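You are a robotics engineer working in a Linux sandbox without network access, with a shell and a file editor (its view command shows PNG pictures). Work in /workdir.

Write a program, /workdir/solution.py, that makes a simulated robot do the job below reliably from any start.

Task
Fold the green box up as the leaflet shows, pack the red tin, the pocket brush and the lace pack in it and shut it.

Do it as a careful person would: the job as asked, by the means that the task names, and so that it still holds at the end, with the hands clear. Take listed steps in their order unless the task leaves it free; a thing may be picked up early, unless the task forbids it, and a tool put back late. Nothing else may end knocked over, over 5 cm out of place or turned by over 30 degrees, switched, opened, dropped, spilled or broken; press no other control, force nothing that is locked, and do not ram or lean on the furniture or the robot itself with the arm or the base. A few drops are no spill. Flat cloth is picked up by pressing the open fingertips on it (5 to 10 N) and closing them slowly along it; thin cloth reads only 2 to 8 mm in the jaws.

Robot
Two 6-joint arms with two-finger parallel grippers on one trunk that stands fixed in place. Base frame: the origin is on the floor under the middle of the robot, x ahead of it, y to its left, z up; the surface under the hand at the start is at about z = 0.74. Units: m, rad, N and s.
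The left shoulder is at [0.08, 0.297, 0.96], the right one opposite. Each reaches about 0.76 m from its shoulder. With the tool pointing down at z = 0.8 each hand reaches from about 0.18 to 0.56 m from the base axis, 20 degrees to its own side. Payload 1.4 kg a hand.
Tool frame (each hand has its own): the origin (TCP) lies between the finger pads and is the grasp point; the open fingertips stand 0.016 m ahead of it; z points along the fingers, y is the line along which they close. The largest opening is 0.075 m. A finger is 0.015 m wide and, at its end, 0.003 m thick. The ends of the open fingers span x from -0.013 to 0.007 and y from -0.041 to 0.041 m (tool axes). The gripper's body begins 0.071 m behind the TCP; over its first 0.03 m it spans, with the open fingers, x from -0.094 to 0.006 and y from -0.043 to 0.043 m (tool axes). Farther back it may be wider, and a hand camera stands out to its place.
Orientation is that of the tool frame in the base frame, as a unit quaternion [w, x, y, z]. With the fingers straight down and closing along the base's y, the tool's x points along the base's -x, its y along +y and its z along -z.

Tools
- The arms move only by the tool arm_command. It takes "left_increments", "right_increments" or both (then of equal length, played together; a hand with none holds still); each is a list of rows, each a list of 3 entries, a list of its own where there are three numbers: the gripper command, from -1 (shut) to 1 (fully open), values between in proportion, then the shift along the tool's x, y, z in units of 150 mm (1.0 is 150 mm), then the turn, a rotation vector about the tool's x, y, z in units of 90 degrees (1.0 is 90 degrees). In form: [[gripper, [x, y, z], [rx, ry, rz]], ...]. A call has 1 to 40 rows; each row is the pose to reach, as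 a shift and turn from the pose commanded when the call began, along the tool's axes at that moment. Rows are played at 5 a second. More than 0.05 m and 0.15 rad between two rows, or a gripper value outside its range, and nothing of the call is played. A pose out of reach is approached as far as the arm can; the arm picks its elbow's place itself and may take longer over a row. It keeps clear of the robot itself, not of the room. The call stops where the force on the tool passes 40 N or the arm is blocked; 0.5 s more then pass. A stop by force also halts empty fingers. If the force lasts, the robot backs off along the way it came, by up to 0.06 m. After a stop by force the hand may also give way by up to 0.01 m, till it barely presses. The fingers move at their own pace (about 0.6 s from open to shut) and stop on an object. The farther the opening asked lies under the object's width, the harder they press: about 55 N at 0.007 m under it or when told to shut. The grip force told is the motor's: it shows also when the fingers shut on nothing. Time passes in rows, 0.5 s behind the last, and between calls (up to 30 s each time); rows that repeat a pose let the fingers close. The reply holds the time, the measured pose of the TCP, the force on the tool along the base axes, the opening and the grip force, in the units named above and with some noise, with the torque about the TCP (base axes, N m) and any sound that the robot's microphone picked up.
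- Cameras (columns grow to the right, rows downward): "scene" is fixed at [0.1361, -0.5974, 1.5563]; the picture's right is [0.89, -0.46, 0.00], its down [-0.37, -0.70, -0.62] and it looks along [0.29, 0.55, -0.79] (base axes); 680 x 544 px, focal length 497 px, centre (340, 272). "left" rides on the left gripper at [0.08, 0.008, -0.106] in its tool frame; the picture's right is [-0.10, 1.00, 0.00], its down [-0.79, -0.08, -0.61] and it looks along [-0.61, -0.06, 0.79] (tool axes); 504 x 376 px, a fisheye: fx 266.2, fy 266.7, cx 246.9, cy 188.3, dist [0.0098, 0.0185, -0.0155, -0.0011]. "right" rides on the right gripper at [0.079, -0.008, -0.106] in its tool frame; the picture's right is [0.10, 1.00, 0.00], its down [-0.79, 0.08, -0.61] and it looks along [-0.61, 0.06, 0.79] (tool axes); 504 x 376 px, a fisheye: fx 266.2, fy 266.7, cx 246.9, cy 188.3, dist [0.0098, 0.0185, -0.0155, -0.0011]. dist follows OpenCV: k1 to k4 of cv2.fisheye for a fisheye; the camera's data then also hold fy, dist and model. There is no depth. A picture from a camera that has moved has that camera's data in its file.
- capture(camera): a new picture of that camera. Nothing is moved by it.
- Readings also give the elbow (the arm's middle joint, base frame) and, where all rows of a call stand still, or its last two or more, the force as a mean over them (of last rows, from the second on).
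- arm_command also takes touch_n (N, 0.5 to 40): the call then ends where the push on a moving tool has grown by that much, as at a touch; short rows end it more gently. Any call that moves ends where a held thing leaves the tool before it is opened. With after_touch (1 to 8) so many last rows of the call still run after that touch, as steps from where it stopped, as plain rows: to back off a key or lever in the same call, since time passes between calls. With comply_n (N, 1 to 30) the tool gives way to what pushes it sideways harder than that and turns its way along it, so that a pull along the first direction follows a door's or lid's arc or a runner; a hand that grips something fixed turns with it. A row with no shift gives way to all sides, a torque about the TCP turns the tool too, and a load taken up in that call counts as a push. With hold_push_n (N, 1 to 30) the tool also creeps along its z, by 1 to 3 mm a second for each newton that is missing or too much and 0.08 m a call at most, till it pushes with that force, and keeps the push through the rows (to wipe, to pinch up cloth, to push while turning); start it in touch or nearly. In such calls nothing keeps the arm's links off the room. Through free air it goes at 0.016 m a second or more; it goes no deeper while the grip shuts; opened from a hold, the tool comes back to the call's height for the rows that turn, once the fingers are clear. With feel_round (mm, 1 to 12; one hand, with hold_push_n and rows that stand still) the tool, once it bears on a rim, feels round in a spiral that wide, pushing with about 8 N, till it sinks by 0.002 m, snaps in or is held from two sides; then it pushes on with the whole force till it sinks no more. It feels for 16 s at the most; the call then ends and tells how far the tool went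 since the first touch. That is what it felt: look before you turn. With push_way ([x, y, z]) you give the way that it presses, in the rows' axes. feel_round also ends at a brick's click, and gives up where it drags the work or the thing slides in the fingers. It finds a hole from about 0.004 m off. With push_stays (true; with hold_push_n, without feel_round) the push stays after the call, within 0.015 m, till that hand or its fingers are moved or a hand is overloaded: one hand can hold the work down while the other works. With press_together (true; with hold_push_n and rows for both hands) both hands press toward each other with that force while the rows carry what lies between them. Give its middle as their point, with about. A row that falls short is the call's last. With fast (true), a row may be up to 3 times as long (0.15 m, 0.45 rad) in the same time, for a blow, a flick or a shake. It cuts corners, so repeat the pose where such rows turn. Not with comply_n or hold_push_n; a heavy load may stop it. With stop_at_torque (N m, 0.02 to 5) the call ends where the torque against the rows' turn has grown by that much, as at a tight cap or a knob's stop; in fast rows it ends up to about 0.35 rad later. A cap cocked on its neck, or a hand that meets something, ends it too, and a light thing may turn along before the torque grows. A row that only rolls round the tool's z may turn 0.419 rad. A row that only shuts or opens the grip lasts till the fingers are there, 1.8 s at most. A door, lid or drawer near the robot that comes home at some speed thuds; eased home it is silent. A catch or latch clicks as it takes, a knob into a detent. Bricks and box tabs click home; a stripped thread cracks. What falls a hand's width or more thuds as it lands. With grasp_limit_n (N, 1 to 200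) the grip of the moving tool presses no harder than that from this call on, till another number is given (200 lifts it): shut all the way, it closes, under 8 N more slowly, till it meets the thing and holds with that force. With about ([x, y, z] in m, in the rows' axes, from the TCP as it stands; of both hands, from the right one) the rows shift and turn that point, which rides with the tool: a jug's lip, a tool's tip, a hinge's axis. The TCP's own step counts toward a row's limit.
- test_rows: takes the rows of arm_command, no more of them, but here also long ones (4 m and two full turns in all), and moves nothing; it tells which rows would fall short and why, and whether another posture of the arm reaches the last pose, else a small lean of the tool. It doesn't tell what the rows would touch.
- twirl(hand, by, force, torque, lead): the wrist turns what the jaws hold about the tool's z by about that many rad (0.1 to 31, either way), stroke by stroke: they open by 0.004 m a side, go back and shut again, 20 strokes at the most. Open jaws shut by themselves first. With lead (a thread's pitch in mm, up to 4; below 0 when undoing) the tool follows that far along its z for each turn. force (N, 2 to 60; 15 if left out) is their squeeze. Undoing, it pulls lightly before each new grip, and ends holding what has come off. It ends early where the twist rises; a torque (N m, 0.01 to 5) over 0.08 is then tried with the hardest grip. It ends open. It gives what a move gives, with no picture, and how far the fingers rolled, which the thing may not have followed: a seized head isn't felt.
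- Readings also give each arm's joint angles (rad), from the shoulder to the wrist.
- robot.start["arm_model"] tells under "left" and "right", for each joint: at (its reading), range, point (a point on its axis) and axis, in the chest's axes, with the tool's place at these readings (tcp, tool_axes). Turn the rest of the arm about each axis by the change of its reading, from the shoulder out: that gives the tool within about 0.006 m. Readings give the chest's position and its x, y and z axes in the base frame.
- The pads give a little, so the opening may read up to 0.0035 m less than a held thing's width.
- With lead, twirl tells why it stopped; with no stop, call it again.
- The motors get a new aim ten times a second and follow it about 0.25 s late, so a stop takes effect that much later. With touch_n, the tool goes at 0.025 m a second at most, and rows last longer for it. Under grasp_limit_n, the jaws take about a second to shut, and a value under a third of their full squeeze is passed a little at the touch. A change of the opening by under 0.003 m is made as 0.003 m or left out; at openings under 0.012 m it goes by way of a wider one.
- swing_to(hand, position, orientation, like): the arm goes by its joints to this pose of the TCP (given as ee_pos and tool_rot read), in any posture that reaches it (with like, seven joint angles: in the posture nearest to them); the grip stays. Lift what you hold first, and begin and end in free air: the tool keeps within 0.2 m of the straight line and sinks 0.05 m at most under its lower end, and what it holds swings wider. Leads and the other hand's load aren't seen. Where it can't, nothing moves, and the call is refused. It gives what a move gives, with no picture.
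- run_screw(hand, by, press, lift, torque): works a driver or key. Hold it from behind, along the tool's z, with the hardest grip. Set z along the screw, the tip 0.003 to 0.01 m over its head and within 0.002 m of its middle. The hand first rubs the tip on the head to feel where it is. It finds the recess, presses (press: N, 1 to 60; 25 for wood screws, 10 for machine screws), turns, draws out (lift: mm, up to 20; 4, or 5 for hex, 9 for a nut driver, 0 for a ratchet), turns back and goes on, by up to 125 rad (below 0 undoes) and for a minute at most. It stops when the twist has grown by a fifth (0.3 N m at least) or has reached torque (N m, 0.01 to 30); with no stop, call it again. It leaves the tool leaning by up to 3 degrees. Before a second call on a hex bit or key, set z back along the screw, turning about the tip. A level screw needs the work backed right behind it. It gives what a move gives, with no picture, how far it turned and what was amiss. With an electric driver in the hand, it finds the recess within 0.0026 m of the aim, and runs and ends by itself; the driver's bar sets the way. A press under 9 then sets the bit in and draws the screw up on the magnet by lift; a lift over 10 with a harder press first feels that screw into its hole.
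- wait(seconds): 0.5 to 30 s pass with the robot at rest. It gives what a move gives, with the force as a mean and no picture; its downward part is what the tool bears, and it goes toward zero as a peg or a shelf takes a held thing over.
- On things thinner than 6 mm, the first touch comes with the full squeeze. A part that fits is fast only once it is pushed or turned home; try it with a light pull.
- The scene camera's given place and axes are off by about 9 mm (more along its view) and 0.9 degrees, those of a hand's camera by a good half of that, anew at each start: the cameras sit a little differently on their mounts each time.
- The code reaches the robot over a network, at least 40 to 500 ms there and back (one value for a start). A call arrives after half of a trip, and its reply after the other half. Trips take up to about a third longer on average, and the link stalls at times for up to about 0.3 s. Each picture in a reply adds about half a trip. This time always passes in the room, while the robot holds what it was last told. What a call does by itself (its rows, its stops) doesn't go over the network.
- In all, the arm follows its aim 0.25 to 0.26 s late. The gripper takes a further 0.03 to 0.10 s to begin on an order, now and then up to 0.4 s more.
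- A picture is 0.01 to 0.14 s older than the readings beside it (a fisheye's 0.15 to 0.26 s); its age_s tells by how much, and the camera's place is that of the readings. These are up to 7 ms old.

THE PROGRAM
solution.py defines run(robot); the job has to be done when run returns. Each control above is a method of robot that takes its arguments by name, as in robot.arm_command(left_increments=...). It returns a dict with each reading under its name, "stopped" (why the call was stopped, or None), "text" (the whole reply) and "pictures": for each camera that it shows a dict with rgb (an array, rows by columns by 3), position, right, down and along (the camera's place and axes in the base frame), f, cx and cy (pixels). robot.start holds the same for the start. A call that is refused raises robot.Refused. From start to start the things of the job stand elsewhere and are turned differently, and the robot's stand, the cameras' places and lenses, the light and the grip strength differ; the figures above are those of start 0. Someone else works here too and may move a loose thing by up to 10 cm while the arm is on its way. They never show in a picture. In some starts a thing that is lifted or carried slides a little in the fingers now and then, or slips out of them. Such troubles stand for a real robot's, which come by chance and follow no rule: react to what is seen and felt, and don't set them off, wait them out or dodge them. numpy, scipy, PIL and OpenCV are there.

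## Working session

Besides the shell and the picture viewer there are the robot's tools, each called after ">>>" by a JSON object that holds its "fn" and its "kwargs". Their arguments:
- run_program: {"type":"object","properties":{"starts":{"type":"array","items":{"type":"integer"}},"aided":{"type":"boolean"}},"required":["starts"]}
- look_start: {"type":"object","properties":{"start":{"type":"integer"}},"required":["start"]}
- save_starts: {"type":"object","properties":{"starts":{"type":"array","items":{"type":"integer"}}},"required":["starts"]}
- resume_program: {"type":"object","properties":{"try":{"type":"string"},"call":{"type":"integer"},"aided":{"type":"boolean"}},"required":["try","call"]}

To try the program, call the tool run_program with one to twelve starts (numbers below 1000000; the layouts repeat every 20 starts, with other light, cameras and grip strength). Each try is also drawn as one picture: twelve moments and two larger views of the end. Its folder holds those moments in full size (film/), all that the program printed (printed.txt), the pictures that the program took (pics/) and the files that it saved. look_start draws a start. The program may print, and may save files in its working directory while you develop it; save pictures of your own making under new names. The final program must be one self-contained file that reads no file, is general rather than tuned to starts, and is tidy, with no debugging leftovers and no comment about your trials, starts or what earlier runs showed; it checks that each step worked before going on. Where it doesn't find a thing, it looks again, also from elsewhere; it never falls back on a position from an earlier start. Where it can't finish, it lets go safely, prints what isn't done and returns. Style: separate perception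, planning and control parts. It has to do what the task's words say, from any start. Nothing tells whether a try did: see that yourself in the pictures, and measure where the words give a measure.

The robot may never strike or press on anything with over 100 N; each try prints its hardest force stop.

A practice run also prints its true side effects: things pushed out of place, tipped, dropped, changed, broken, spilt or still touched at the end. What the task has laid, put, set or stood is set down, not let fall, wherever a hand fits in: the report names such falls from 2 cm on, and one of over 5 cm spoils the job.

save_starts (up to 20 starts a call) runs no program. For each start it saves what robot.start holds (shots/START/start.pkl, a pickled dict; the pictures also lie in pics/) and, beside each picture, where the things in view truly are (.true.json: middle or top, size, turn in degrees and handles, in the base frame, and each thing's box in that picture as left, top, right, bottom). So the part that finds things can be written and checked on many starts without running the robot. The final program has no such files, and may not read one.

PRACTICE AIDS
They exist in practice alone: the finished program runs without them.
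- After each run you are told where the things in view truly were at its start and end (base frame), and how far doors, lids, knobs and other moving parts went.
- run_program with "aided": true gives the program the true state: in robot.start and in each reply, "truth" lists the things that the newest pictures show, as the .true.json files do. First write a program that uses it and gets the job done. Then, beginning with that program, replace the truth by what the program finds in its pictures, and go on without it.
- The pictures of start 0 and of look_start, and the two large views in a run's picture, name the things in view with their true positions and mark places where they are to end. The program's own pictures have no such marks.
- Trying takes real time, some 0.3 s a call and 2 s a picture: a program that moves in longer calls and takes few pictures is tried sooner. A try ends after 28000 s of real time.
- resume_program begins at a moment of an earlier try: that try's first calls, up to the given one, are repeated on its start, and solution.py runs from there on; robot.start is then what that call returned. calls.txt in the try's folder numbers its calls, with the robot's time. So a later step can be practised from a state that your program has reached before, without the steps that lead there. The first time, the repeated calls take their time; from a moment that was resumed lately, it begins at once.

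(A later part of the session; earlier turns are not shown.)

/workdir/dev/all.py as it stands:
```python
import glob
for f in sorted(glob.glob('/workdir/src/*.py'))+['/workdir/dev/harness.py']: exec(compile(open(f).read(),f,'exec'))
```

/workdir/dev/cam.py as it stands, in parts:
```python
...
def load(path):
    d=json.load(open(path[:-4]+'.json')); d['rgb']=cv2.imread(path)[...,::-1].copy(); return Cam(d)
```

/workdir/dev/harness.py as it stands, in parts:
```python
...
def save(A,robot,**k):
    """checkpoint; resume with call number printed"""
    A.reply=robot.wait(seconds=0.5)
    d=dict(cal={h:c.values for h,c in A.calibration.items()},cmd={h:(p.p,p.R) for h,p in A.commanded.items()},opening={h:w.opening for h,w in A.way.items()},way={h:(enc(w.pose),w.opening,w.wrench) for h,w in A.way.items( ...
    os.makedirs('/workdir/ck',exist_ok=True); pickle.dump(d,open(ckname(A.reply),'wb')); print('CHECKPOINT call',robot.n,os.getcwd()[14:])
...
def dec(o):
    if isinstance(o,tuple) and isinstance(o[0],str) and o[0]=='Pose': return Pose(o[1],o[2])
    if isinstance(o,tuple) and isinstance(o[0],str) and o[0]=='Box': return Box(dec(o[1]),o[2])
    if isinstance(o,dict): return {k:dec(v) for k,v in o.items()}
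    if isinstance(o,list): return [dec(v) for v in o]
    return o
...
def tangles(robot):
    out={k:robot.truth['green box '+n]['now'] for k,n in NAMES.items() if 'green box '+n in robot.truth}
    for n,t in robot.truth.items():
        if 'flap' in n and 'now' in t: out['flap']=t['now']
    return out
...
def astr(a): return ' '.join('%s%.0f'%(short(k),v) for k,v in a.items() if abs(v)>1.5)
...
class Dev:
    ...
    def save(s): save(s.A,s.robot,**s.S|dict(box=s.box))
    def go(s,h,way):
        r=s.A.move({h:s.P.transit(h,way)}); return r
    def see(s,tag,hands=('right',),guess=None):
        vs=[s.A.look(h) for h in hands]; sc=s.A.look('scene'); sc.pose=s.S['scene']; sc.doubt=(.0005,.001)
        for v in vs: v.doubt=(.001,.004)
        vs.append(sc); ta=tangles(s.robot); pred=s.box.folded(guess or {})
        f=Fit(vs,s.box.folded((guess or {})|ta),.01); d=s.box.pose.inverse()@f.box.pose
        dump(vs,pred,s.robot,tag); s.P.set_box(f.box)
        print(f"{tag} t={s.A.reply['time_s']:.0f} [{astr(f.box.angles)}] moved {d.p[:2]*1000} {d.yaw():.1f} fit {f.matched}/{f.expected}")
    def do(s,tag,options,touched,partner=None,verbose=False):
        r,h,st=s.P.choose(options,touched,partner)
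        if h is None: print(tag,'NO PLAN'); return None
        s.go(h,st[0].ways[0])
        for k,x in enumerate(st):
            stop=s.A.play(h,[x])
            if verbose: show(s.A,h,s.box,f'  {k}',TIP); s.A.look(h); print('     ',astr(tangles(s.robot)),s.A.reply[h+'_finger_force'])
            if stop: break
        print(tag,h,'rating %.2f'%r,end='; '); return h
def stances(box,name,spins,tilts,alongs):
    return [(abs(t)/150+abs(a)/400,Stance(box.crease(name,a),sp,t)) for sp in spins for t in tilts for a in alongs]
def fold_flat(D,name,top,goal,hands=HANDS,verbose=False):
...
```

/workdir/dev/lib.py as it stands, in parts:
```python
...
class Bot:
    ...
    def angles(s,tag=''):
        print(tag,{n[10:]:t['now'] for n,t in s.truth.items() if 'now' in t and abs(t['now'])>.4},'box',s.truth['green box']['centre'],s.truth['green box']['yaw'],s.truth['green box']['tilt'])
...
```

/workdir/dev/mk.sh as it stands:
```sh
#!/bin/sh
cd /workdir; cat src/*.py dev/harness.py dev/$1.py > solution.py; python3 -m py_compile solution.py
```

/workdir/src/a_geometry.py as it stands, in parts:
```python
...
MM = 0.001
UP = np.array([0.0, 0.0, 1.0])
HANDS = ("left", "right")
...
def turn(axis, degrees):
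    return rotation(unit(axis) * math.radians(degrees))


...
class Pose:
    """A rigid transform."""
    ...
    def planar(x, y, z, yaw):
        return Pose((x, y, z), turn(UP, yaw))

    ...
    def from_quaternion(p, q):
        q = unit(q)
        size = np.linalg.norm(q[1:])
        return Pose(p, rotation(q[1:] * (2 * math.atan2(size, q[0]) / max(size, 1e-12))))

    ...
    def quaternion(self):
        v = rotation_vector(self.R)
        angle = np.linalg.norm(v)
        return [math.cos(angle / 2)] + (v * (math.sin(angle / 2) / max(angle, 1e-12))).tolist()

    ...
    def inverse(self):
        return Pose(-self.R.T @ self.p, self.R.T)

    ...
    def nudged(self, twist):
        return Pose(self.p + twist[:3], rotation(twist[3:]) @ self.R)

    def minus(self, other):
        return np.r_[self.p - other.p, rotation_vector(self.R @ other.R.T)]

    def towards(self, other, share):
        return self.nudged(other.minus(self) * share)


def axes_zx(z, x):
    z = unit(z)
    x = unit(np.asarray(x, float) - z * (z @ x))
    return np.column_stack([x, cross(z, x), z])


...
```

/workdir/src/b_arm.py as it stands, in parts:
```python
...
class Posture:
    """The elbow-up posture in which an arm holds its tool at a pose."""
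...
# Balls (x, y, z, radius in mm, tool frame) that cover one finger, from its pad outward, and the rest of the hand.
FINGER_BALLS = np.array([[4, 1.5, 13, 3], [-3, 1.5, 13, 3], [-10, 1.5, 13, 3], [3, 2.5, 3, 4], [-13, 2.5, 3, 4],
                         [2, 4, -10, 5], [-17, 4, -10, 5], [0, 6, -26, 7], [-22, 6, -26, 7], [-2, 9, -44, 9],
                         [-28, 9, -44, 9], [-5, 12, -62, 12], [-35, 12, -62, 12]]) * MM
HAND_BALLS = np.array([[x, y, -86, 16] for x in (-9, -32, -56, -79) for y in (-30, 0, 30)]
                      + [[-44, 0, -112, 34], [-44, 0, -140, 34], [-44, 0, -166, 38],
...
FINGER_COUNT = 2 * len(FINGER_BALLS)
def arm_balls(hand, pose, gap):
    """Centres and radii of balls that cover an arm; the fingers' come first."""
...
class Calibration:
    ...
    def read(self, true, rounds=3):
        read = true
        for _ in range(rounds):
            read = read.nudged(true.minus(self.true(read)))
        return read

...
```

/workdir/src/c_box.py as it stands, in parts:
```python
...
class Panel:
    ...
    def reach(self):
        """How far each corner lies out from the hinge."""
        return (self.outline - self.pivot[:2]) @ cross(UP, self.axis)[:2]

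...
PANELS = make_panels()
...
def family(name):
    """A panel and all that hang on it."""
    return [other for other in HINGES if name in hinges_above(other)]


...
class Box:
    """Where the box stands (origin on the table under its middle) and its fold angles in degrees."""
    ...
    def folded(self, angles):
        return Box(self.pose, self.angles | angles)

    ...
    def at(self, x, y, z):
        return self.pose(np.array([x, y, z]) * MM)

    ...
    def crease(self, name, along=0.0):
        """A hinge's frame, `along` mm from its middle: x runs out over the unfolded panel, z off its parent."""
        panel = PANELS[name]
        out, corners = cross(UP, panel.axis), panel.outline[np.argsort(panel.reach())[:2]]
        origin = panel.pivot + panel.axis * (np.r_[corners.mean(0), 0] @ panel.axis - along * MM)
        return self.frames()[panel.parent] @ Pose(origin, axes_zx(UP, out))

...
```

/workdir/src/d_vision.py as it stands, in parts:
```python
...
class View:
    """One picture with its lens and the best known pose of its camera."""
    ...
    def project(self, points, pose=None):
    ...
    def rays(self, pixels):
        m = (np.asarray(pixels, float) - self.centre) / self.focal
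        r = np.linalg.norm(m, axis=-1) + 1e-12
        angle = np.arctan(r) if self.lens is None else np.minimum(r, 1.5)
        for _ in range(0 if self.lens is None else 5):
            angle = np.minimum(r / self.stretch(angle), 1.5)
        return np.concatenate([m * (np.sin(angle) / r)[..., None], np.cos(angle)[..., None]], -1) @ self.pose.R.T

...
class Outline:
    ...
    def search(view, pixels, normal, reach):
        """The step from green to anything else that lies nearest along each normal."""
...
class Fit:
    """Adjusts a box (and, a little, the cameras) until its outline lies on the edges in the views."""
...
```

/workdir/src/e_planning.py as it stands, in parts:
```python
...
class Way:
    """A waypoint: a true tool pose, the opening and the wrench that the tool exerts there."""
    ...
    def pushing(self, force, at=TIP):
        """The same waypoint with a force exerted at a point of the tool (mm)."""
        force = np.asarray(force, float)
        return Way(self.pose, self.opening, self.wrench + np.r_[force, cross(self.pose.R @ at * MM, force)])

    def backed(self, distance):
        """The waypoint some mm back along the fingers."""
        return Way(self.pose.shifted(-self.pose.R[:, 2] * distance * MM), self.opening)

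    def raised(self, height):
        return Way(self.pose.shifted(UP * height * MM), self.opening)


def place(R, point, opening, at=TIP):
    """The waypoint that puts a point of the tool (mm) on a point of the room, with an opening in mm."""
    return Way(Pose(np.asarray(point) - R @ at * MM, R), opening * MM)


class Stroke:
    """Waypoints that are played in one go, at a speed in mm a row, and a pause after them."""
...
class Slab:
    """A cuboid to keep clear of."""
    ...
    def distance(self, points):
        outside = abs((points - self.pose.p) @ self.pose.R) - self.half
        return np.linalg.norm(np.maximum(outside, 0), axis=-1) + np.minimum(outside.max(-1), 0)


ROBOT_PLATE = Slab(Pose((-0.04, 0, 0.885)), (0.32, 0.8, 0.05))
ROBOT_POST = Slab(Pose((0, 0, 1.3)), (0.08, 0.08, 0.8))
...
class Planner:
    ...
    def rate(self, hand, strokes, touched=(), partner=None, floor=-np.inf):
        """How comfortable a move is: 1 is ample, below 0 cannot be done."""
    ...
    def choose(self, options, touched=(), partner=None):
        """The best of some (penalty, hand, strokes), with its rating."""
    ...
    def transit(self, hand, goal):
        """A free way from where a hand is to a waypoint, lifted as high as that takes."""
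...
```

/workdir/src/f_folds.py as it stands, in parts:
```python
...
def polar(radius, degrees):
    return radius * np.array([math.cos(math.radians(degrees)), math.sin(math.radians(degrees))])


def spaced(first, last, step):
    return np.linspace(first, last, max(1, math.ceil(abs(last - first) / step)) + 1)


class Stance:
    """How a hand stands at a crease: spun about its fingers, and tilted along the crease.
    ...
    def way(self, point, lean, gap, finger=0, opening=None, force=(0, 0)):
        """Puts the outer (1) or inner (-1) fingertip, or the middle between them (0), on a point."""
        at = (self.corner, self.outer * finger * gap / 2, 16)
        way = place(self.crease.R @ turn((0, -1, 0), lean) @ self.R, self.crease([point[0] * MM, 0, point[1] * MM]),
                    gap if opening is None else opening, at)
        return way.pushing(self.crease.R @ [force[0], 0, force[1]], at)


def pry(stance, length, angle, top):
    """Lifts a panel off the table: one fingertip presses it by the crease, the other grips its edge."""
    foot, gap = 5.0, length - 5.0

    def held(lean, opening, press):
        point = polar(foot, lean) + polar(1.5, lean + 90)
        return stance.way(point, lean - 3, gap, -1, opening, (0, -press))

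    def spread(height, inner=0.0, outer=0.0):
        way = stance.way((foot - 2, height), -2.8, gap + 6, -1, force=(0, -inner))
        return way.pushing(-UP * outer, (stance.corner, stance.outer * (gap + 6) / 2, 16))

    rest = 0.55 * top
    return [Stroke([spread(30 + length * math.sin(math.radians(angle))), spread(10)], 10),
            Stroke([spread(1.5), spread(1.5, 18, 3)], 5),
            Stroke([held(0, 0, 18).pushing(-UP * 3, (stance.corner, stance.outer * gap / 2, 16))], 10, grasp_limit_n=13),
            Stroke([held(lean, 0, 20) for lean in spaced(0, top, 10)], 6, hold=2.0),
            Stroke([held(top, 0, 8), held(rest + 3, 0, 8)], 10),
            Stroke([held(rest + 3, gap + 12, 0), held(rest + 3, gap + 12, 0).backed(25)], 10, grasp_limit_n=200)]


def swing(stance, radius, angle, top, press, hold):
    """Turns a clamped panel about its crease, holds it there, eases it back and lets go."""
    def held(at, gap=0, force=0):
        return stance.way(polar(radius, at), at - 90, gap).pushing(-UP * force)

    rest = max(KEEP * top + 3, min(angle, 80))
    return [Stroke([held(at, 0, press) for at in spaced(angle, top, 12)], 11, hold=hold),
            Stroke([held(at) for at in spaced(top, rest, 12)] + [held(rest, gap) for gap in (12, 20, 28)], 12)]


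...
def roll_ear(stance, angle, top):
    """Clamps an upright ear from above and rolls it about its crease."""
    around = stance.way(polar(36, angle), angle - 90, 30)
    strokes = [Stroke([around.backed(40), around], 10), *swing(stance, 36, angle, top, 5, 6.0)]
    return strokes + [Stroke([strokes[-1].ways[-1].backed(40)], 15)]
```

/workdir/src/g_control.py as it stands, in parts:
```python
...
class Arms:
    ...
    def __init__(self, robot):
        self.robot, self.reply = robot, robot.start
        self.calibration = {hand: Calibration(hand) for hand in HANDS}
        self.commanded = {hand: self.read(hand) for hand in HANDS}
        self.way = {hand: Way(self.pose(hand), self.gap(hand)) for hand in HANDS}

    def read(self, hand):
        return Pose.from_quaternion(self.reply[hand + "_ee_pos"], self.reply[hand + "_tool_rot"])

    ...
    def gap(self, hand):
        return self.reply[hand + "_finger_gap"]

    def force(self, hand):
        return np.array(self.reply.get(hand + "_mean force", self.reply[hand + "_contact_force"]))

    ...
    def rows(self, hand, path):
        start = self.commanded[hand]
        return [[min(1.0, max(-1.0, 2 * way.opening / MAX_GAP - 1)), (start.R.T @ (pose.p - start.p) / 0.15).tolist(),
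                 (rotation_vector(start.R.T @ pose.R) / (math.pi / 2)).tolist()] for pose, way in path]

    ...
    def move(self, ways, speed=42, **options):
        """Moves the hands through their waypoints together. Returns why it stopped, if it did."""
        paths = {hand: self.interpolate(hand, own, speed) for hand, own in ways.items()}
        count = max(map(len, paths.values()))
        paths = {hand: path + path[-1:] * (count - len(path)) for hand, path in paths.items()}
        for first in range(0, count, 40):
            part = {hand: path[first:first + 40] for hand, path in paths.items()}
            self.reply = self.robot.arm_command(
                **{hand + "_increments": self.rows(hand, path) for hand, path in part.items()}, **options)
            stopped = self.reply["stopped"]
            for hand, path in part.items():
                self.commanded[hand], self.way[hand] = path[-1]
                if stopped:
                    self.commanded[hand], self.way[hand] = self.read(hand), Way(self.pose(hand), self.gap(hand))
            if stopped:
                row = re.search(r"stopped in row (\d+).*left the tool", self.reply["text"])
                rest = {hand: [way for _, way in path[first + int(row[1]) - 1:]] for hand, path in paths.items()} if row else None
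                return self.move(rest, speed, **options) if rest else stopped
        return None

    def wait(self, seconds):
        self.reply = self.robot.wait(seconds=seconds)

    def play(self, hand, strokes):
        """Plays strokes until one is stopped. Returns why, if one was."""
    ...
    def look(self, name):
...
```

View /workdir/v/m.png

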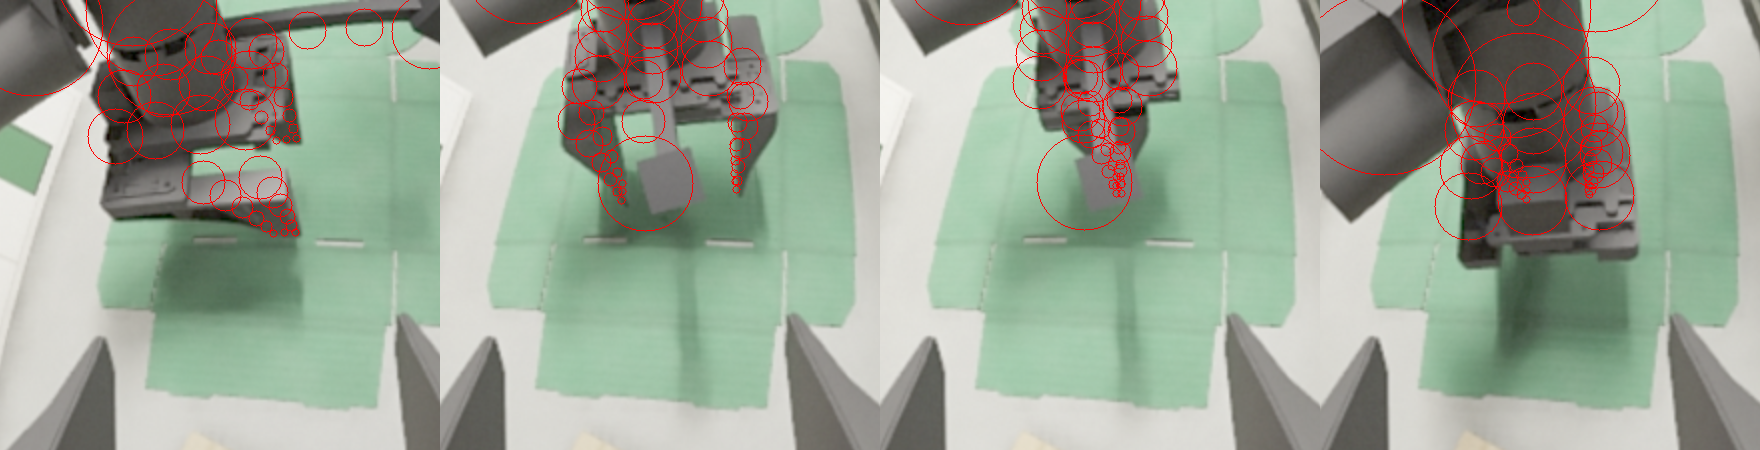

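```bash
cd /workdir; cat > dev/t1.py <<'E'
exec(open('/workdir/dev/all.py').read())
st=pickle.load(open('/workdir/shots/9/start.pkl','rb'))
v=View(st['pictures']['right'],'right'); rd=Pose.from_quaternion(st['right_ee_pos'],st['right_tool_rot']); v.pose=rd.inverse()@v.pose
px=lambda a:(np.array(a,float)-[800,0])/[800/504,620/376]
for q in((1066,250),(1010,310),(925,375),(875,472),(1302,270),(1360,330),(1432,395),(1464,478),(1050,480),(1290,480)):
    r=v.rays(px(q)); print((v.pose.p+r*(.0064-v.pose.p[0])/r[0])*1000,end=' ')
im,pose,f,c,l,hp,g=pickle.load(open(f'/workdir/runs/016_start14/hand0.pkl','rb'))
v=View.__new__(View); v.pose=dec(hp).inverse()@dec(pose); v.focal,v.centre,v.lens=f,c,l
m=v.project([-.03,0,-.06])*2; x=int(np.clip(m[0]-220,0,560)); y=int(np.clip(m[1]-260,0,300)); print()
for q,yy in(((298,236),40),((262,236),40),((200,218),50),((112,220),62),((100,205),65),((192,205),65),((288,205),65)):
    r=v.rays((np.array(q)+[x,y])/2); s=np.sign(v.pose.p[1]); print((v.pose.p+r*(s*yy*MM-v.pose.p[1])/r[1])*1000,end=' ')
E
python3 dev/t1.py
cat > dev/x1.py <<'E'
def run(robot):
    D=Dev(robot); A=D.A; name=('side',-1); h='right'
    D.see('0'); st=Stance(D.box.crease(name),0,0)
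    if D.P.rate(h,pry(st,57.9,0,50))<.5: st=Stance(D.box.crease(name),180,0)
    I=st.crease.inverse()
    def sh(tag):
        P=A.pose(h); g=A.gap(h); A.look(h)
        print(tag,'in',(I(P([-.003,-st.outer*g/2,.016]))*1000)[::2],'out',(I(P([-.003,st.outer*g/2,.016]))*1000)[::2],g,A.reply['right_finger_force'],I.R@A.force(h),astr(tangles(D.robot)))
    for n in range(2):
        S=pry(st,57.9,0,50); D.go(h,S[0].ways[0])
        for k,x in enumerate(S):
            if k==3:
                for w in x.ways[:3]: A.move({h:[w]},6); sh('  rock')
            A.play(h,[x] if k!=3 else [Stroke(x.ways[3:],6)]); sh(k)
        if tangles(D.robot)[name]>10: break
E
dev/mk.sh x1
```

```text
[  6.4 -44.1  16.4] [  6.4 -52.5 -17.1] [  6.4 -67.1 -44.3] [  6.4 -67.3 -72.4] [ 6.4 38.2 16.8] [  6.4  50.7 -13.3] [  6.4  65.7 -38.6] [  6.4  64.3 -64.7] [  6.4 -28.4 -66.1] [  6.4  19.6 -62.6] 
[ 5.5 40.  17.1] [-17.7  40.   15. ] [-46.6  50.  -27.5] [-89.6  62.  -53. ] [-87.   65.  -73.2] [-39.1  65.  -64. ] [  9.1  65.  -57.9] 
```

>>> {"fn": "resume_program", "kwargs": {"try": "005_start14", "call": 29, "aided": true}}

```text
start 14: the program ran to its end; ended at 79 s after 22 calls; force stops 0; side effects: none; picture: runs/017_start14/film.png
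truly, at the start (base frame, m): green box middle [0.362, -0.159, 0.741], turned 175.0 degrees; red tin middle [0.261, 0.217, 0.757], turned -117.0 degrees; green box inside top [0.362, -0.161, 0.743], turned 175.0 degrees; pocket brush middle [0.337, 0.178, 0.758], turned -117.0 degrees; lace pack middle [0.408, 0.142, 0.756], turned -117.0 degrees; goods board middle [0.328, 0.183, 0.744], turned -117.0 degrees; green box right side middle [0.242, -0.148, 0.741], turned to -0.0 degrees (shut 90.0, open 0.0); green box right front ear middle [0.252, -0.041, 0.741], turned to -0.0 degrees (shut 90.0, open 0.0); green box front wall middle [0.373, -0.049, 0.741], turned to -0.0 degrees (shut 90.0, open 0.0); green box right back ear middle [0.232, -0.255, 0.741], turned to 0.0 degrees (shut 90.0, open 0.0); green box back wall middle [0.352, -0.269, 0.741], turned to -0.0 degrees (shut 90.0, open 0.0); green box wall top middle [0.376, -0.017, 0.741], turned to -0.0 degrees (shut 90.0, open 0.0); green box inner wall middle [0.379, 0.015, 0.741], turned to -0.0 degrees (shut 90.0, open 0.0); green box left side middle [0.482, -0.171, 0.741], turned to 0.0 degrees (shut 90.0, open 0.0); green box left front ear middle [0.492, -0.063, 0.741], turned to -0.0 degrees (shut 90.0, open 0.0); green box left back ear middle [0.472, -0.278, 0.741], turned to 0.0 degrees (shut 90.0, open 0.0)
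truly, at the end (base frame, m): green box middle [0.364, -0.16, 0.742], turned 175.0 degrees; red tin middle [0.261, 0.217, 0.757], turned -117.0 degrees; green box inside top [0.364, -0.162, 0.743], turned 175.0 degrees; pocket brush middle [0.337, 0.178, 0.758], turned -117.0 degrees; lace pack middle [0.408, 0.142, 0.756], turned -117.0 degrees; green box left side middle [0.483, -0.171, 0.751], turned to 18.2 degrees (shut 90.0, open 0.0); green box left back ear middle [0.472, -0.278, 0.751], turned to 0.0 degrees (shut 90.0, open 0.0); green box left front ear middle [0.493, -0.064, 0.751], turned to 0.0 degrees (shut 90.0, open 0.0); green box back wall middle [0.354, -0.27, 0.742], turned to 0.0 degrees (shut 90.0, open 0.0); green box front wall middle [0.374, -0.05, 0.742], turned to 0.0 degrees (shut 90.0, open 0.0); green box wall top middle [0.377, -0.017, 0.742], turned to 0.0 degrees (shut 90.0, open 0.0); green box inner wall middle [0.38, 0.014, 0.742], turned to 0.0 degrees (shut 90.0, open 0.0); green box left lid wing middle [0.452, -0.389, 0.742], turned to 0.0 degrees (shut 90.0, open 0.0); green box right side middle [0.244, -0.149, 0.742], turned to 0.0 degrees (shut 90.0, open 0.0); green box lid middle [0.344, -0.375, 0.742], turned to -0.0 degrees (shut 90.0, open 0.0); green box right back ear middle [0.234, -0.256, 0.742], turned to 0.0 degrees (shut 90.0, open 0.0)
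truly, parts that move: green box right side turns from 90 (shut) to 0 (open) degrees: -0 at the start, -0 to -0 on the way, 0 at the end; green box right front ear turns from 90 (shut) to 0 (open) degrees: -0 at the start, -0 to -0 on the way, -0 at the end; green box front wall turns from 90 (shut) to 0 (open) degrees: -0 at the start, -0 to -0 on the way, 0 at the end; green box right back ear turns from 90 (shut) to 0 (open) degrees: 0 at the start, 0 to 0 on the way, 0 at the end; green box back wall turns from 90 (shut) to 0 (open) degrees: -0 at the start, -0 to -0 on the way, 0 at the end; green box wall top turns from 90 (shut) to 0 (open) degrees: -0 at the start, -0 to -0 on the way, 0 at the end; green box inner wall turns from 90 (shut) to 0 (open) degrees: -0 at the start, -0 to -0 on the way, 0 at the end; green box left side turns from 90 (shut) to 0 (open) degrees: 0 at the start, 0 to 49 on the way, 18.2 at the end
0 t=49 [] moved [1.3 0.6] 0.0 fit 388/440
0 in [ 2.6 13.8] out [62.6 11.2] 0.06 0.3 [ 0.  -0.3  1.8] 
1 in [ 1.6 -1.2] out [61.3 -4.1] 0.0598 0.1 [-0.5 -0.3 20.8] 
2 in [ 3.3 -1.1] out [59.1 -4. ] 0.0559 8.3 [ 0.5  0.7 18.9] 
  rock in [ 4.7 -1.1] out [59.6 -3.9] 0.0549 11.1 [-1.6  0.1 18. ] 
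  rock in [ 2.8 -0.2] out [57.3  5.8] 0.0548 11.1 [ 3.3  1.  20.6] s-9
  rock in [ 1.1 -0.1] out [53.7 15.3] 0.0548 10.6 [ 2.8  2.3 20.4] s-19
3 in [-3.3 -0.7] out [34.6 37.3] 0.0536 12.3 [ 0.8 -0.  19.9] s-49
  ! 47 arm_command stopped in row 12 (right hand): the held thing left the tool; the commanded pose is now the measured one
4 in [12.6  4.4] out [13.1  4.7] 0.0006 0.0 [-2.3 -0.4  5. ] s-18
5 in [-14.4  19. ] out [43.6 48.9] 0.0653 0.1 [ 1.1  1.1 -0.7] s-18
```

```bash
cd /workdir; python3 - <<'E'
s=open('src/b_arm.py').read()
a=s.index("FINGER_BALLS = "); b=s.index("HAND_BALLS")
s=s[:a]+'''FINGER_BALLS = np.array([[4, 1.5, 13, 3], [-3, 1.5, 13, 3], [-11, 1.5, 13, 3], [3, 3, 3, 4], [-20, 3, 3, 4],
                         [1, 5.5, -12, 6], [-14, 5.5, -12, 6], [-30, 5.5, -12, 6], [-2, 10, -28, 10], [-22, 10, -28, 10],
                         [-42, 10, -30, 10], [-6, 15, -46, 14], [-34, 15, -48, 14], [-62, 15, -54, 12],
                         [-6, 15, -64, 14], [-42, 15, -64, 14], [-80, 15, -65, 13]]) * MM
'''+s[b:]
open('src/b_arm.py','w').write(s)
E
cat > dev/x1.py <<'E'
def run(robot):
    D=Dev(robot); A=D.A; h='right'
    DOWN=axes_zx(-UP,[-1,0,0])
    D.go(h,Way(Pose([.34,-.1,.9],DOWN),.075))
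    def test(poses):
        t=robot.test_rows(**{h+'_increments':A.rows(h,[(p,Way(p,.075)) for p in poses])}); return t
    t=test([Pose([.34,-.1,.8],DOWN),Pose([.15,-.1,.8],DOWN)]); print({k:v for k,v in t.items() if k not in('pictures',) and 'left' not in k and 'right_' not in k}); print(test([Pose([.34,-.1,.8],DOWN)])['text'][:300])
    for y,z,roll in((-.1,.70,0),(-.1,.75,0),(-.1,.8,0),(-.1,.84,0),(-.1,.9,0),(-.1,.75,90),(-.1,.8,-90),(-.5,.76,0)):
        R=DOWN@turn(UP,roll); lo,hi=.05,.34
        for i in range(6):
            m=(lo+hi)/2; tx=test([Pose([.34,y,z],R),Pose([m,y,z],R)])['text']
            if 'short by' in tx: lo=m; why=re.findall(r'row \d+: ([^;]*)',tx)[-1:]
            else: hi=m
        C,r=arm_balls(h,Pose([hi,y,z],R),.075); d=ROBOT_PLATE.distance(C[:-4])-r[:-4]; print(y,z,roll,round(hi,3),why,'model gap %.3f ball %d'%(d.min(),d.argmin()-FINGER_COUNT),C[d.argmin()]*1000)
    D.go('left',Way(Pose([.36,.05,.86],DOWN),.075)) if D.go(h,Way(Pose([.36,-.3,.86],DOWN),.075)) is None else 0
    for roll,dz in((0,0),(90,0),(-60,0),(0,.1)):
        R=DOWN@turn(UP,roll); lo,hi=.05,-.3
        for i in range(6):
            m=(lo+hi)/2; tx=test([Pose([.36,-.3,.86+dz],R),Pose([.36,m,.86+dz],R)])['text']
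            if 'short by' in tx: lo=m; why=re.findall(r'row \d+: ([^;]*)',tx)[-1:]
            else: hi=m
        C,r=arm_balls(h,Pose([.36,hi,.86+dz],R),.075); C2,r2=arm_balls('left',A.read('left'),.075); d=np.linalg.norm(C[:,None]-C2,axis=-1)-r[:,None]-r2; print('hands',roll,round(hi,3),why,'model gap %.3f'%d.min(),np.array(np.unravel_index(d.argmin(),d.shape))-FINGER_COUNT)
    # what a shortfall does to the command
    D.go('left',Way(Pose([.3,.25,.95],DOWN),.075)); W=Way(Pose([.3,-.1,.79],DOWN),.075); D.go(h,W); print('lag',A.read(h).minus(A.commanded[h])*1000)
    A.move({h:[Way(Pose([.19,-.1,.79],DOWN),.075)]}); print('short',A.read(h).minus(A.commanded[h])*1000)
    A.move({h:[W]}); print('back',A.read(h).minus(A.commanded[h])*1000); c=A.commanded[h]; t0=A.reply['time_s']
    A.reply=robot.swing_to(hand=h,position=c.p.tolist(),orientation=c.quaternion(),like=A.reply[h+'_joint angles']); print('swung',A.read(h).minus(c)*1000,A.reply['time_s']-t0)
    A.move({h:[W.raised(40),W]}); print('again',A.read(h).minus(A.commanded[h])*1000)
E
dev/mk.sh x1
```

```text
(no output)
```

>>> {"fn": "resume_program", "kwargs": {"try": "005_start14", "call": 29}}

```text
start 14: the program ran to its end; ended at 86 s after 83 calls; force stops 0; side effects: none; picture: runs/018_start14/film.png
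truly, at the start (base frame, m): green box middle [0.362, -0.159, 0.741], turned 175.0 degrees; red tin middle [0.261, 0.217, 0.757], turned -117.0 degrees; green box inside top [0.362, -0.161, 0.743], turned 175.0 degrees; pocket brush middle [0.337, 0.178, 0.758], turned -117.0 degrees; lace pack middle [0.408, 0.142, 0.756], turned -117.0 degrees; goods board middle [0.328, 0.183, 0.744], turned -117.0 degrees; green box right side middle [0.242, -0.148, 0.741], turned to -0.0 degrees (shut 90.0, open 0.0); green box right front ear middle [0.252, -0.041, 0.741], turned to -0.0 degrees (shut 90.0, open 0.0); green box front wall middle [0.373, -0.049, 0.741], turned to -0.0 degrees (shut 90.0, open 0.0); green box right back ear middle [0.232, -0.255, 0.741], turned to 0.0 degrees (shut 90.0, open 0.0); green box back wall middle [0.352, -0.269, 0.741], turned to -0.0 degrees (shut 90.0, open 0.0); green box wall top middle [0.376, -0.017, 0.741], turned to -0.0 degrees (shut 90.0, open 0.0); green box inner wall middle [0.379, 0.015, 0.741], turned to -0.0 degrees (shut 90.0, open 0.0); green box left side middle [0.482, -0.171, 0.741], turned to 0.0 degrees (shut 90.0, open 0.0); green box left front ear middle [0.492, -0.063, 0.741], turned to -0.0 degrees (shut 90.0, open 0.0); green box left back ear middle [0.472, -0.278, 0.741], turned to 0.0 degrees (shut 90.0, open 0.0)
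truly, at the end (base frame, m): green box middle [0.362, -0.159, 0.741], turned 175.0 degrees; red tin middle [0.261, 0.217, 0.757], turned -117.0 degrees; green box inside top [0.362, -0.161, 0.743], turned 175.0 degrees; pocket brush middle [0.337, 0.178, 0.758], turned -117.0 degrees; lace pack middle [0.408, 0.142, 0.756], turned -117.0 degrees; green box right side middle [0.242, -0.148, 0.741], turned to -0.0 degrees (shut 90.0, open 0.0); green box right front ear middle [0.252, -0.041, 0.741], turned to -0.0 degrees (shut 90.0, open 0.0); green box front wall middle [0.373, -0.049, 0.741], turned to -0.0 degrees (shut 90.0, open 0.0); green box wall top middle [0.376, -0.017, 0.741], turned to -0.0 degrees (shut 90.0, open 0.0); green box inner wall middle [0.379, 0.015, 0.741], turned to -0.0 degrees (shut 90.0, open 0.0); green box right back ear middle [0.232, -0.255, 0.741], turned to 0.0 degrees (shut 90.0, open 0.0); green box back wall middle [0.352, -0.269, 0.741], turned to -0.0 degrees (shut 90.0, open 0.0); green box left side middle [0.482, -0.171, 0.741], turned to 0.0 degrees (shut 90.0, open 0.0); green box left front ear middle [0.492, -0.063, 0.741], turned to -0.0 degrees (shut 90.0, open 0.0); goods board middle [0.328, 0.183, 0.744], turned -117.0 degrees; green box left back ear middle [0.472, -0.278, 0.741], turned to 0.0 degrees (shut 90.0, open 0.0)
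truly, parts that move: green box right side turns from 90 (shut) to 0 (open) degrees: -0 at the start, -0 to -0 on the way, -0 at the end; green box right front ear turns from 90 (shut) to 0 (open) degrees: -0 at the start, -0 to -0 on the way, -0 at the end; green box front wall turns from 90 (shut) to 0 (open) degrees: -0 at the start, -0 to -0 on the way, -0 at the end; green box right back ear turns from 90 (shut) to 0 (open) degrees: 0 at the start, 0 to 0 on the way, 0 at the end; green box back wall turns from 90 (shut) to 0 (open) degrees: -0 at the start, -0 to -0 on the way, -0 at the end; green box wall top turns from 90 (shut) to 0 (open) degrees: -0 at the start, -0 to -0 on the way, -0 at the end; green box inner wall turns from 90 (shut) to 0 (open) degrees: -0 at the start, -0 to -0 on the way, -0 at the end; green box left side turns from 90 (shut) to 0 (open) degrees: 0 at the start, 0 to 0 on the way, 0 at the end
{'stopped': None, 'text': "right hand would fall short: row 2 (row 2: the arm would meet the robot's body; short by 0.021 m and 0.0 rad; no clear posture reaches the last pose from here)", 'right hand would fall short': "row 2 (row 2: the arm would meet the robot's body; short by 0.021 m and 0.0 rad; no clear posture reaches the last pose from here)"}
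every row is in reach
-0.1 0.7 0 0.268 ["the arm would meet the robot's body"] model gap 0.060 ball 17 [ 184.5 -100.   812. ]
-0.1 0.75 0 0.254 ["the arm would meet the robot's body"] model gap 0.031 ball 17 [ 170.9 -100.   862. ]
-0.1 0.8 0 0.168 ["the arm would meet the robot's body"] model gap -0.018 ball 17 [  84.8 -100.   912. ]
-0.1 0.84 0 0.168 ["the arm would meet the robot's body"] model gap 0.022 ball 17 [  84.8 -100.   952. ]
-0.1 0.9 0 0.055 ["the arm would meet the robot's body"] model gap -0.026 ball -34 [ 50.5 -61.  887. ]
-0.1 0.75 90 0.34 ['joint 6 at its end (1 is at the shoulder)'] model gap 0.142 ball 18 [ 296.3 -168.3  916.3]
-0.1 0.8 -90 0.227 ["the arm would meet the robot's body"] model gap 0.040 ball -20 [174.2 -94.  864. ]
-0.5 0.76 0 0.055 ["the arm would meet the robot's body"] model gap 0.019 ball 18 [  89.1 -450.9  926.3]
hands 0 -0.103 ['the arm would meet the other arm'] model gap 0.003 [-22  -5]
hands 90 -0.092 ['joint 6 at its end (1 is at the shoulder)'] model gap -0.012 [17  0]
hands -60 -0.152 ['the arm would meet the other arm'] model gap 0.012 [-18  -3]
hands 0 -0.109 ['the arm would meet the other arm'] model gap 0.016 [-18  19]
lag [ 0.2 -0.5  1.   4.1 -4.   6.3]
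short [-1.  -2.3 -0.8  0.1  7.4  6.2]
back [-0.5  1.1 -0.5  4.1 -4.1  4.3]
swung [-1.2  1.6 -0.   2.1 -0.   6.3] 0.9000000000000057
again [-0.9  0.9 -0.1  2.1 -0.1  4.3]
```

```bash
cd /workdir
python3 - <<'E'
import re
s=open('src/e_planning.py').read()
s=s.replace("ROBOT_PLATE = Slab(Pose((-0.04, 0, 0.885)), (0.32, 0.8, 0.05))","ROBOT_PLATE = Slab(Pose((-0.025, 0, 0.775)), (0.35, 0.8, 0.2))")
open('src/e_planning.py','w').write(s)
s=open('src/f_folds.py').read()
a=s.index("    rest = 0.55 * top"); b=s.index("def swing")
s=s[:a]+'''    eased = 0.55 * top + 8
    gripping = held(0, 0, 20).pushing(-UP * 3, (stance.corner, stance.outer * gap / 2, 16))
    return [Stroke([spread(30 + length * math.sin(math.radians(angle))), spread(10)], 10),
            Stroke([spread(1.5), spread(1.5, 20, 3)], 5),
            Stroke([gripping] * 3, 10, hold=0.5, grasp_limit_n=15),
            Stroke([gripping] * 3 + [held(lean, 0, 21) for lean in spaced(0, top, 10)], 6, hold=2.0),
            Stroke([held(eased, 0, 18)], 10),
            Stroke([held(eased, gap + 12, 6), held(eased, gap + 12, 0).backed(25)], 10, grasp_limit_n=200)]


'''+s[b:]
s=s.replace("point = polar(foot, lean) + polar(1.5, lean + 90)","point = polar(foot + lean / 12, lean) + polar(1.5, lean + 90)")
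s+='''def drag(R, box, goal, spot):
    """Presses both fingertips on a spot of the box (mm) and slides the box to a goal pose."""
    start = place(R, box.at(*spot), 70)
    grip = box.pose.inverse() @ start.pose
    count = math.ceil(max(np.linalg.norm(goal.minus(box.pose) * [1, 1, 1, 0, 0, 0.3]) / 0.03, 1))
    ways = [Way(box.pose.towards(goal, share) @ grip, start.opening) for share in np.arange(count + 1) / count]
    return [Stroke([start.raised(50), start.raised(8)], 15),
            Stroke([start, start.pushing(-UP * 8)], 5),
            Stroke([way.pushing(-UP * 8) for way in ways], 10),
            Stroke([ways[-1], ways[-1].raised(50)], 10)]


'''
open('src/f_folds.py','w').write(s)
s=open('src/g_control.py').read()
s=s.replace('''        self.way = {hand: Way(self.pose(hand), self.gap(hand)) for hand in HANDS}

    def read''','''        self.way = {hand: Way(self.pose(hand), self.gap(hand)) for hand in HANDS}
        self.adrift = set()

    def read''')
s=s.replace('''                if stopped:
                    self.commanded[hand], self.way[hand] = self.read(hand), Way(self.pose(hand), self.gap(hand))
''','''                if stopped or re.search(r"%s hand out of reach.*row %d:" % (hand, len(path)), self.reply["text"]):
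                    self.commanded[hand], self.way[hand] = self.read(hand), Way(self.pose(hand), self.gap(hand))
                    self.adrift.add(hand)
''')
s=s.replace('''    def wait(self, seconds):''','''    def travel(self, hand, ways):
        """Moves a hand through free air, and makes sure of its commanded pose if that was in doubt."""
        stopped = self.move({hand: ways})
        if hand in self.adrift and not stopped:
            pose = self.commanded[hand]
            try:
                self.reply = self.robot.swing_to(hand=hand, position=pose.p.tolist(), orientation=pose.quaternion(),
                                                 like=list(self.reply[hand + "_joint angles"]))
                self.adrift.discard(hand)
            except self.robot.Refused:
                pass
        return stopped

    def wait(self, seconds):''')
open('src/g_control.py','w').write(s)
s=open('dev/harness.py').read()
s=s.replace("r=s.A.move({h:s.P.transit(h,way)}); return r","r=s.A.travel(h,s.P.transit(h,way)); return r")
s=s.replace("f=Fit(vs,s.box.folded((guess or {})|ta),.01)","""tb=s.robot.truth['green box']; T=Pose.planar(*tb['centre'][:2],.74,tb['yaw']); s.S.setdefault('off',np.r_[s.box.pose.p-T.p,0,0,0]*(tag=='0'))
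        f=Fit(vs,Box(T.nudged(s.S['off']) if 'green box' in s.robot.fresh else s.box.pose,pred.angles|ta),.01)""")
s=s.replace("    def do(s,tag,options,touched,partner=None,verbose=False):","""    def drag(s,goal,h='right'):
        b=s.box; o=[(0,h,drag(axes_zx(-UP,b.way(*v)),b,goal,(0,0,3))) for v in((1,0,0),(-1,0,0),(0,1,0),(0,-1,0))]
        s.do('drag',o,()); s.see('drag',(h,)); print('   drag error',s.box.pose.minus(goal)*[1e3,1e3,0,0,0,57])
    def do(s,tag,options,touched,partner=None,verbose=False):""")
s=s.replace("        s.go(h,st[0].ways[0])\n","        s.go(h,st[0].ways[0])\n        if np.abs(s.A.read(h).minus(s.A.commanded[h])[:3]).max()>.004: print('LAG',s.A.read(h).minus(s.A.commanded[h])*1000)\n")
s+='''
def ear(D,name,top,hands=HANDS,verbose=False):
    a=D.box.angles[name]; box=D.box; K=box.crease(name); up=np.sign(K.R[2,1])
    o=[(abs(t)/150+(top-tp)/40,h,roll_ear(Stance(box.crease(name,up*8),sp,-up*90+t),a,tp)) for sp in(0,180) for t in(0,15,-15) for h in hands for tp in(top,top-15)]
    h=D.do('ear',o,[name,PANELS[name].parent],verbose=verbose)
    if h: D.see('ear',(h,))
'''
open('dev/harness.py','w').write(s)
E
cat > dev/x1.py <<'E'
def run(robot):
    D=Dev(robot); A=D.A; D.see('0')
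    D.go('left',Way(Pose([.27,.2,.98],axes_zx([0.2,-.5,-1],[-.3,1,0])),.075))
    D.drag(Pose.planar(.40,-.15,.74,178))
    fold_flat(D,('side',-1),140,78,('right',)); fold_flat(D,('side',1),140,78,('right',)); D.save()
    for n in(('front ear',-1),('back ear',-1),('back ear',1),('front ear',1)): ear(D,n,145,('right',))
    D.save()
E
dev/mk.sh x1
```

```text
(no output)
```

>>> {"fn": "resume_program", "kwargs": {"try": "005_start14", "call": 29, "aided": true}}

```text
start 14: the program ran to its end; ended at 262 s after 100 calls; force stops 0; side effects: none; picture: runs/019_start14/film.png
truly, at the start (base frame, m): green box middle [0.362, -0.159, 0.741], turned 175.0 degrees; red tin middle [0.261, 0.217, 0.757], turned -117.0 degrees; green box inside top [0.362, -0.161, 0.743], turned 175.0 degrees; pocket brush middle [0.337, 0.178, 0.758], turned -117.0 degrees; lace pack middle [0.408, 0.142, 0.756], turned -117.0 degrees; goods board middle [0.328, 0.183, 0.744], turned -117.0 degrees; green box right side middle [0.242, -0.148, 0.741], turned to -0.0 degrees (shut 90.0, open 0.0); green box right front ear middle [0.252, -0.041, 0.741], turned to -0.0 degrees (shut 90.0, open 0.0); green box front wall middle [0.373, -0.049, 0.741], turned to -0.0 degrees (shut 90.0, open 0.0); green box right back ear middle [0.232, -0.255, 0.741], turned to 0.0 degrees (shut 90.0, open 0.0); green box back wall middle [0.352, -0.269, 0.741], turned to -0.0 degrees (shut 90.0, open 0.0); green box wall top middle [0.376, -0.017, 0.741], turned to -0.0 degrees (shut 90.0, open 0.0); green box inner wall middle [0.379, 0.015, 0.741], turned to -0.0 degrees (shut 90.0, open 0.0); green box left side middle [0.482, -0.171, 0.741], turned to 0.0 degrees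 (shut 90.0, open 0.0); green box left front ear middle [0.492, -0.063, 0.741], turned to -0.0 degrees (shut 90.0, open 0.0); green box left back ear middle [0.472, -0.278, 0.741], turned to 0.0 degrees (shut 90.0, open 0.0)
truly, at the end (base frame, m): green box middle [0.48, -0.178, 0.741], turned 165.0 degrees; red tin middle [0.261, 0.217, 0.757], turned -117.0 degrees; green box inside top [0.479, -0.18, 0.743], turned 165.0 degrees; pocket brush middle [0.337, 0.178, 0.758], turned -117.0 degrees; lace pack middle [0.408, 0.142, 0.756], turned -117.0 degrees; green box right side middle [0.363, -0.147, 0.742], turned to 0.0 degrees (shut 90.0, open 0.0); green box right front ear middle [0.391, -0.043, 0.742], turned to 0.3 degrees (shut 90.0, open 0.0); green box right back ear middle [0.335, -0.251, 0.742], turned to 0.1 degrees (shut 90.0, open 0.0); green box front wall middle [0.509, -0.071, 0.742], turned to 0.0 degrees (shut 90.0, open 0.0); green box wall top middle [0.517, -0.04, 0.742], turned to 0.0 degrees (shut 90.0, open 0.0); green box back wall middle [0.451, -0.285, 0.742], turned to 0.0 degrees (shut 90.0, open 0.0); green box inner wall middle [0.525, -0.009, 0.742], turned to -0.0 degrees (shut 90.0, open 0.0); green box left side middle [0.572, -0.203, 0.77], turned to 81.4 degrees (shut 90.0, open 0.0); green box left front ear middle [0.6, -0.099, 0.77], turned to 0.9 degrees (shut 90.0, open 0.0); green box left back ear middle [0.545, -0.307, 0.77], turned to -0.9 degrees (shut 90.0, open 0.0); goods board middle [0.328, 0.183, 0.744], turned -117.0 degrees
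truly, parts that move: green box right side turns from 90 (shut) to 0 (open) degrees: -0 at the start, -0 to 0.4 on the way, 0 at the end; green box right front ear turns from 90 (shut) to 0 (open) degrees: -0 at the start, -0 to 0.3 on the way, 0.3 at the end; green box front wall turns from 90 (shut) to 0 (open) degrees: -0 at the start, -0 to 0.2 on the way, 0 at the end; green box right back ear turns from 90 (shut) to 0 (open) degrees: 0 at the start, 0 to 0.1 on the way, 0.1 at the end; green box back wall turns from 90 (shut) to 0 (open) degrees: -0 at the start, -0.3 to -0 on the way, 0 at the end; green box wall top turns from 90 (shut) to 0 (open) degrees: -0 at the start, -0 to -0 on the way, 0 at the end; green box inner wall turns from 90 (shut) to 0 (open) degrees: -0 at the start, -0 to -0 on the way, -0 at the end; green box left side turns from 90 (shut) to 0 (open) degrees: 0 at the start, 0 to 139.2 on the way, 81.4 at the end
0 t=49 [] moved [1.3 0.6] 0.0 fit 384/427
drag right rating 1.00; drag t=64 [] moved [-3.7 -0.8] -0.3 fit 250/291
   drag error [-35.1  -2.1  -0.   -0.    0.   -2.5]
pry right rating 1.00; pry t=90 [s-22] moved [2.3 1.2] 0.3 fit 231/271
  ! 53 arm_command stopped in row 19 (right hand): the held thing left the tool; the commanded pose is now the measured one
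swing right rating 1.00; swing t=117 [s-82] moved [ 0.1 -3.1] 0.1 fit 251/410
  ! 64 arm_command right hand out of reach, approached as far as the arm can: row 9 (row 9: the arm would meet the robot's body; short by 0.007 m and 0.017 rad)
pry right rating 1.00; pry t=143 [s-82] moved [-14.8  -2.8] -2.5 fit 275/295
LAG [  22.8   15.7   16.6   49.5 -102.6    9.7]
pry right rating 0.99; pry t=167 [s-82] moved [-18.3   1.6] -2.3 fit 259/290
LAG [ 22.4  15.6  18.5  51.7 -99.8  11.4]
pry right rating 0.98; pry t=189 [s-82] moved [-44.4   2.7] -6.4 fit 282/311
LAG [ 22.   15.2  22.7  50.3 -99.1   8. ]
pry right rating 1.00; pry t=212 [s-82] moved [-13.6  -2.3] -3.0 fit 273/314
LAG [  22.5   14.5   25.8   51.1 -100.3    4.5]
pry right rating 1.00; pry t=235 [s-81] moved [-12.7  -0.4] 1.2 fit 279/327
LAG [ 21.7  15.1  24.5  48.5 -97.4   7.6]
pry right rating 0.99; pry t=259 [s-81] moved [-14.8  -2.4] 3.1 fit 288/330
CHECKPOINT call 128 019_start14
ear NO PLAN
ear NO PLAN
ear NO PLAN
ear NO PLAN
CHECKPOINT call 129 019_start14
```

```bash
cd /workdir
cat > dev/x1.py <<'E'
def run(robot):
    D=Dev(robot); A=D.A; name=('side',1); h='right'
    D.see('0'); L=57.9; box=D.box
    o=[(p+(50-t)/60,h,pry(st,L,0,t)) for p,st in stances(box,name,(0,180),(0,15,-15),(0,20,-20)) for t in(50,42,35)]
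    r,h,S=D.P.choose(o,family(name)); I=box.crease(name).inverse()
    def sh(tag):
        P=A.pose(h); g=A.gap(h); A.look(h)
        print(tag,'a',(I(P([-.003,-g/2,.016]))*1000),'b',(I(P([-.003,g/2,.016]))*1000),g,A.reply['right_finger_force'],I.R@A.force(h),astr(tangles(D.robot)),'lag',A.read(h).minus(A.commanded[h])*1000,'margin %.2f'%Posture(h,A.commanded[h]).margin,[l[:150] for l in A.reply['text'].split('\n') if 'allow' in l])
    print(np.degrees(Posture(h,S[0].ways[0].pose).joints),np.degrees(Posture(h,S[3].ways[-1].pose).joints))
    D.go(h,S[0].ways[0])
    for k,x in enumerate(S):
        A.play(h,[x]); sh(k)
E
dev/mk.sh x1
```

```text
(no output)
```

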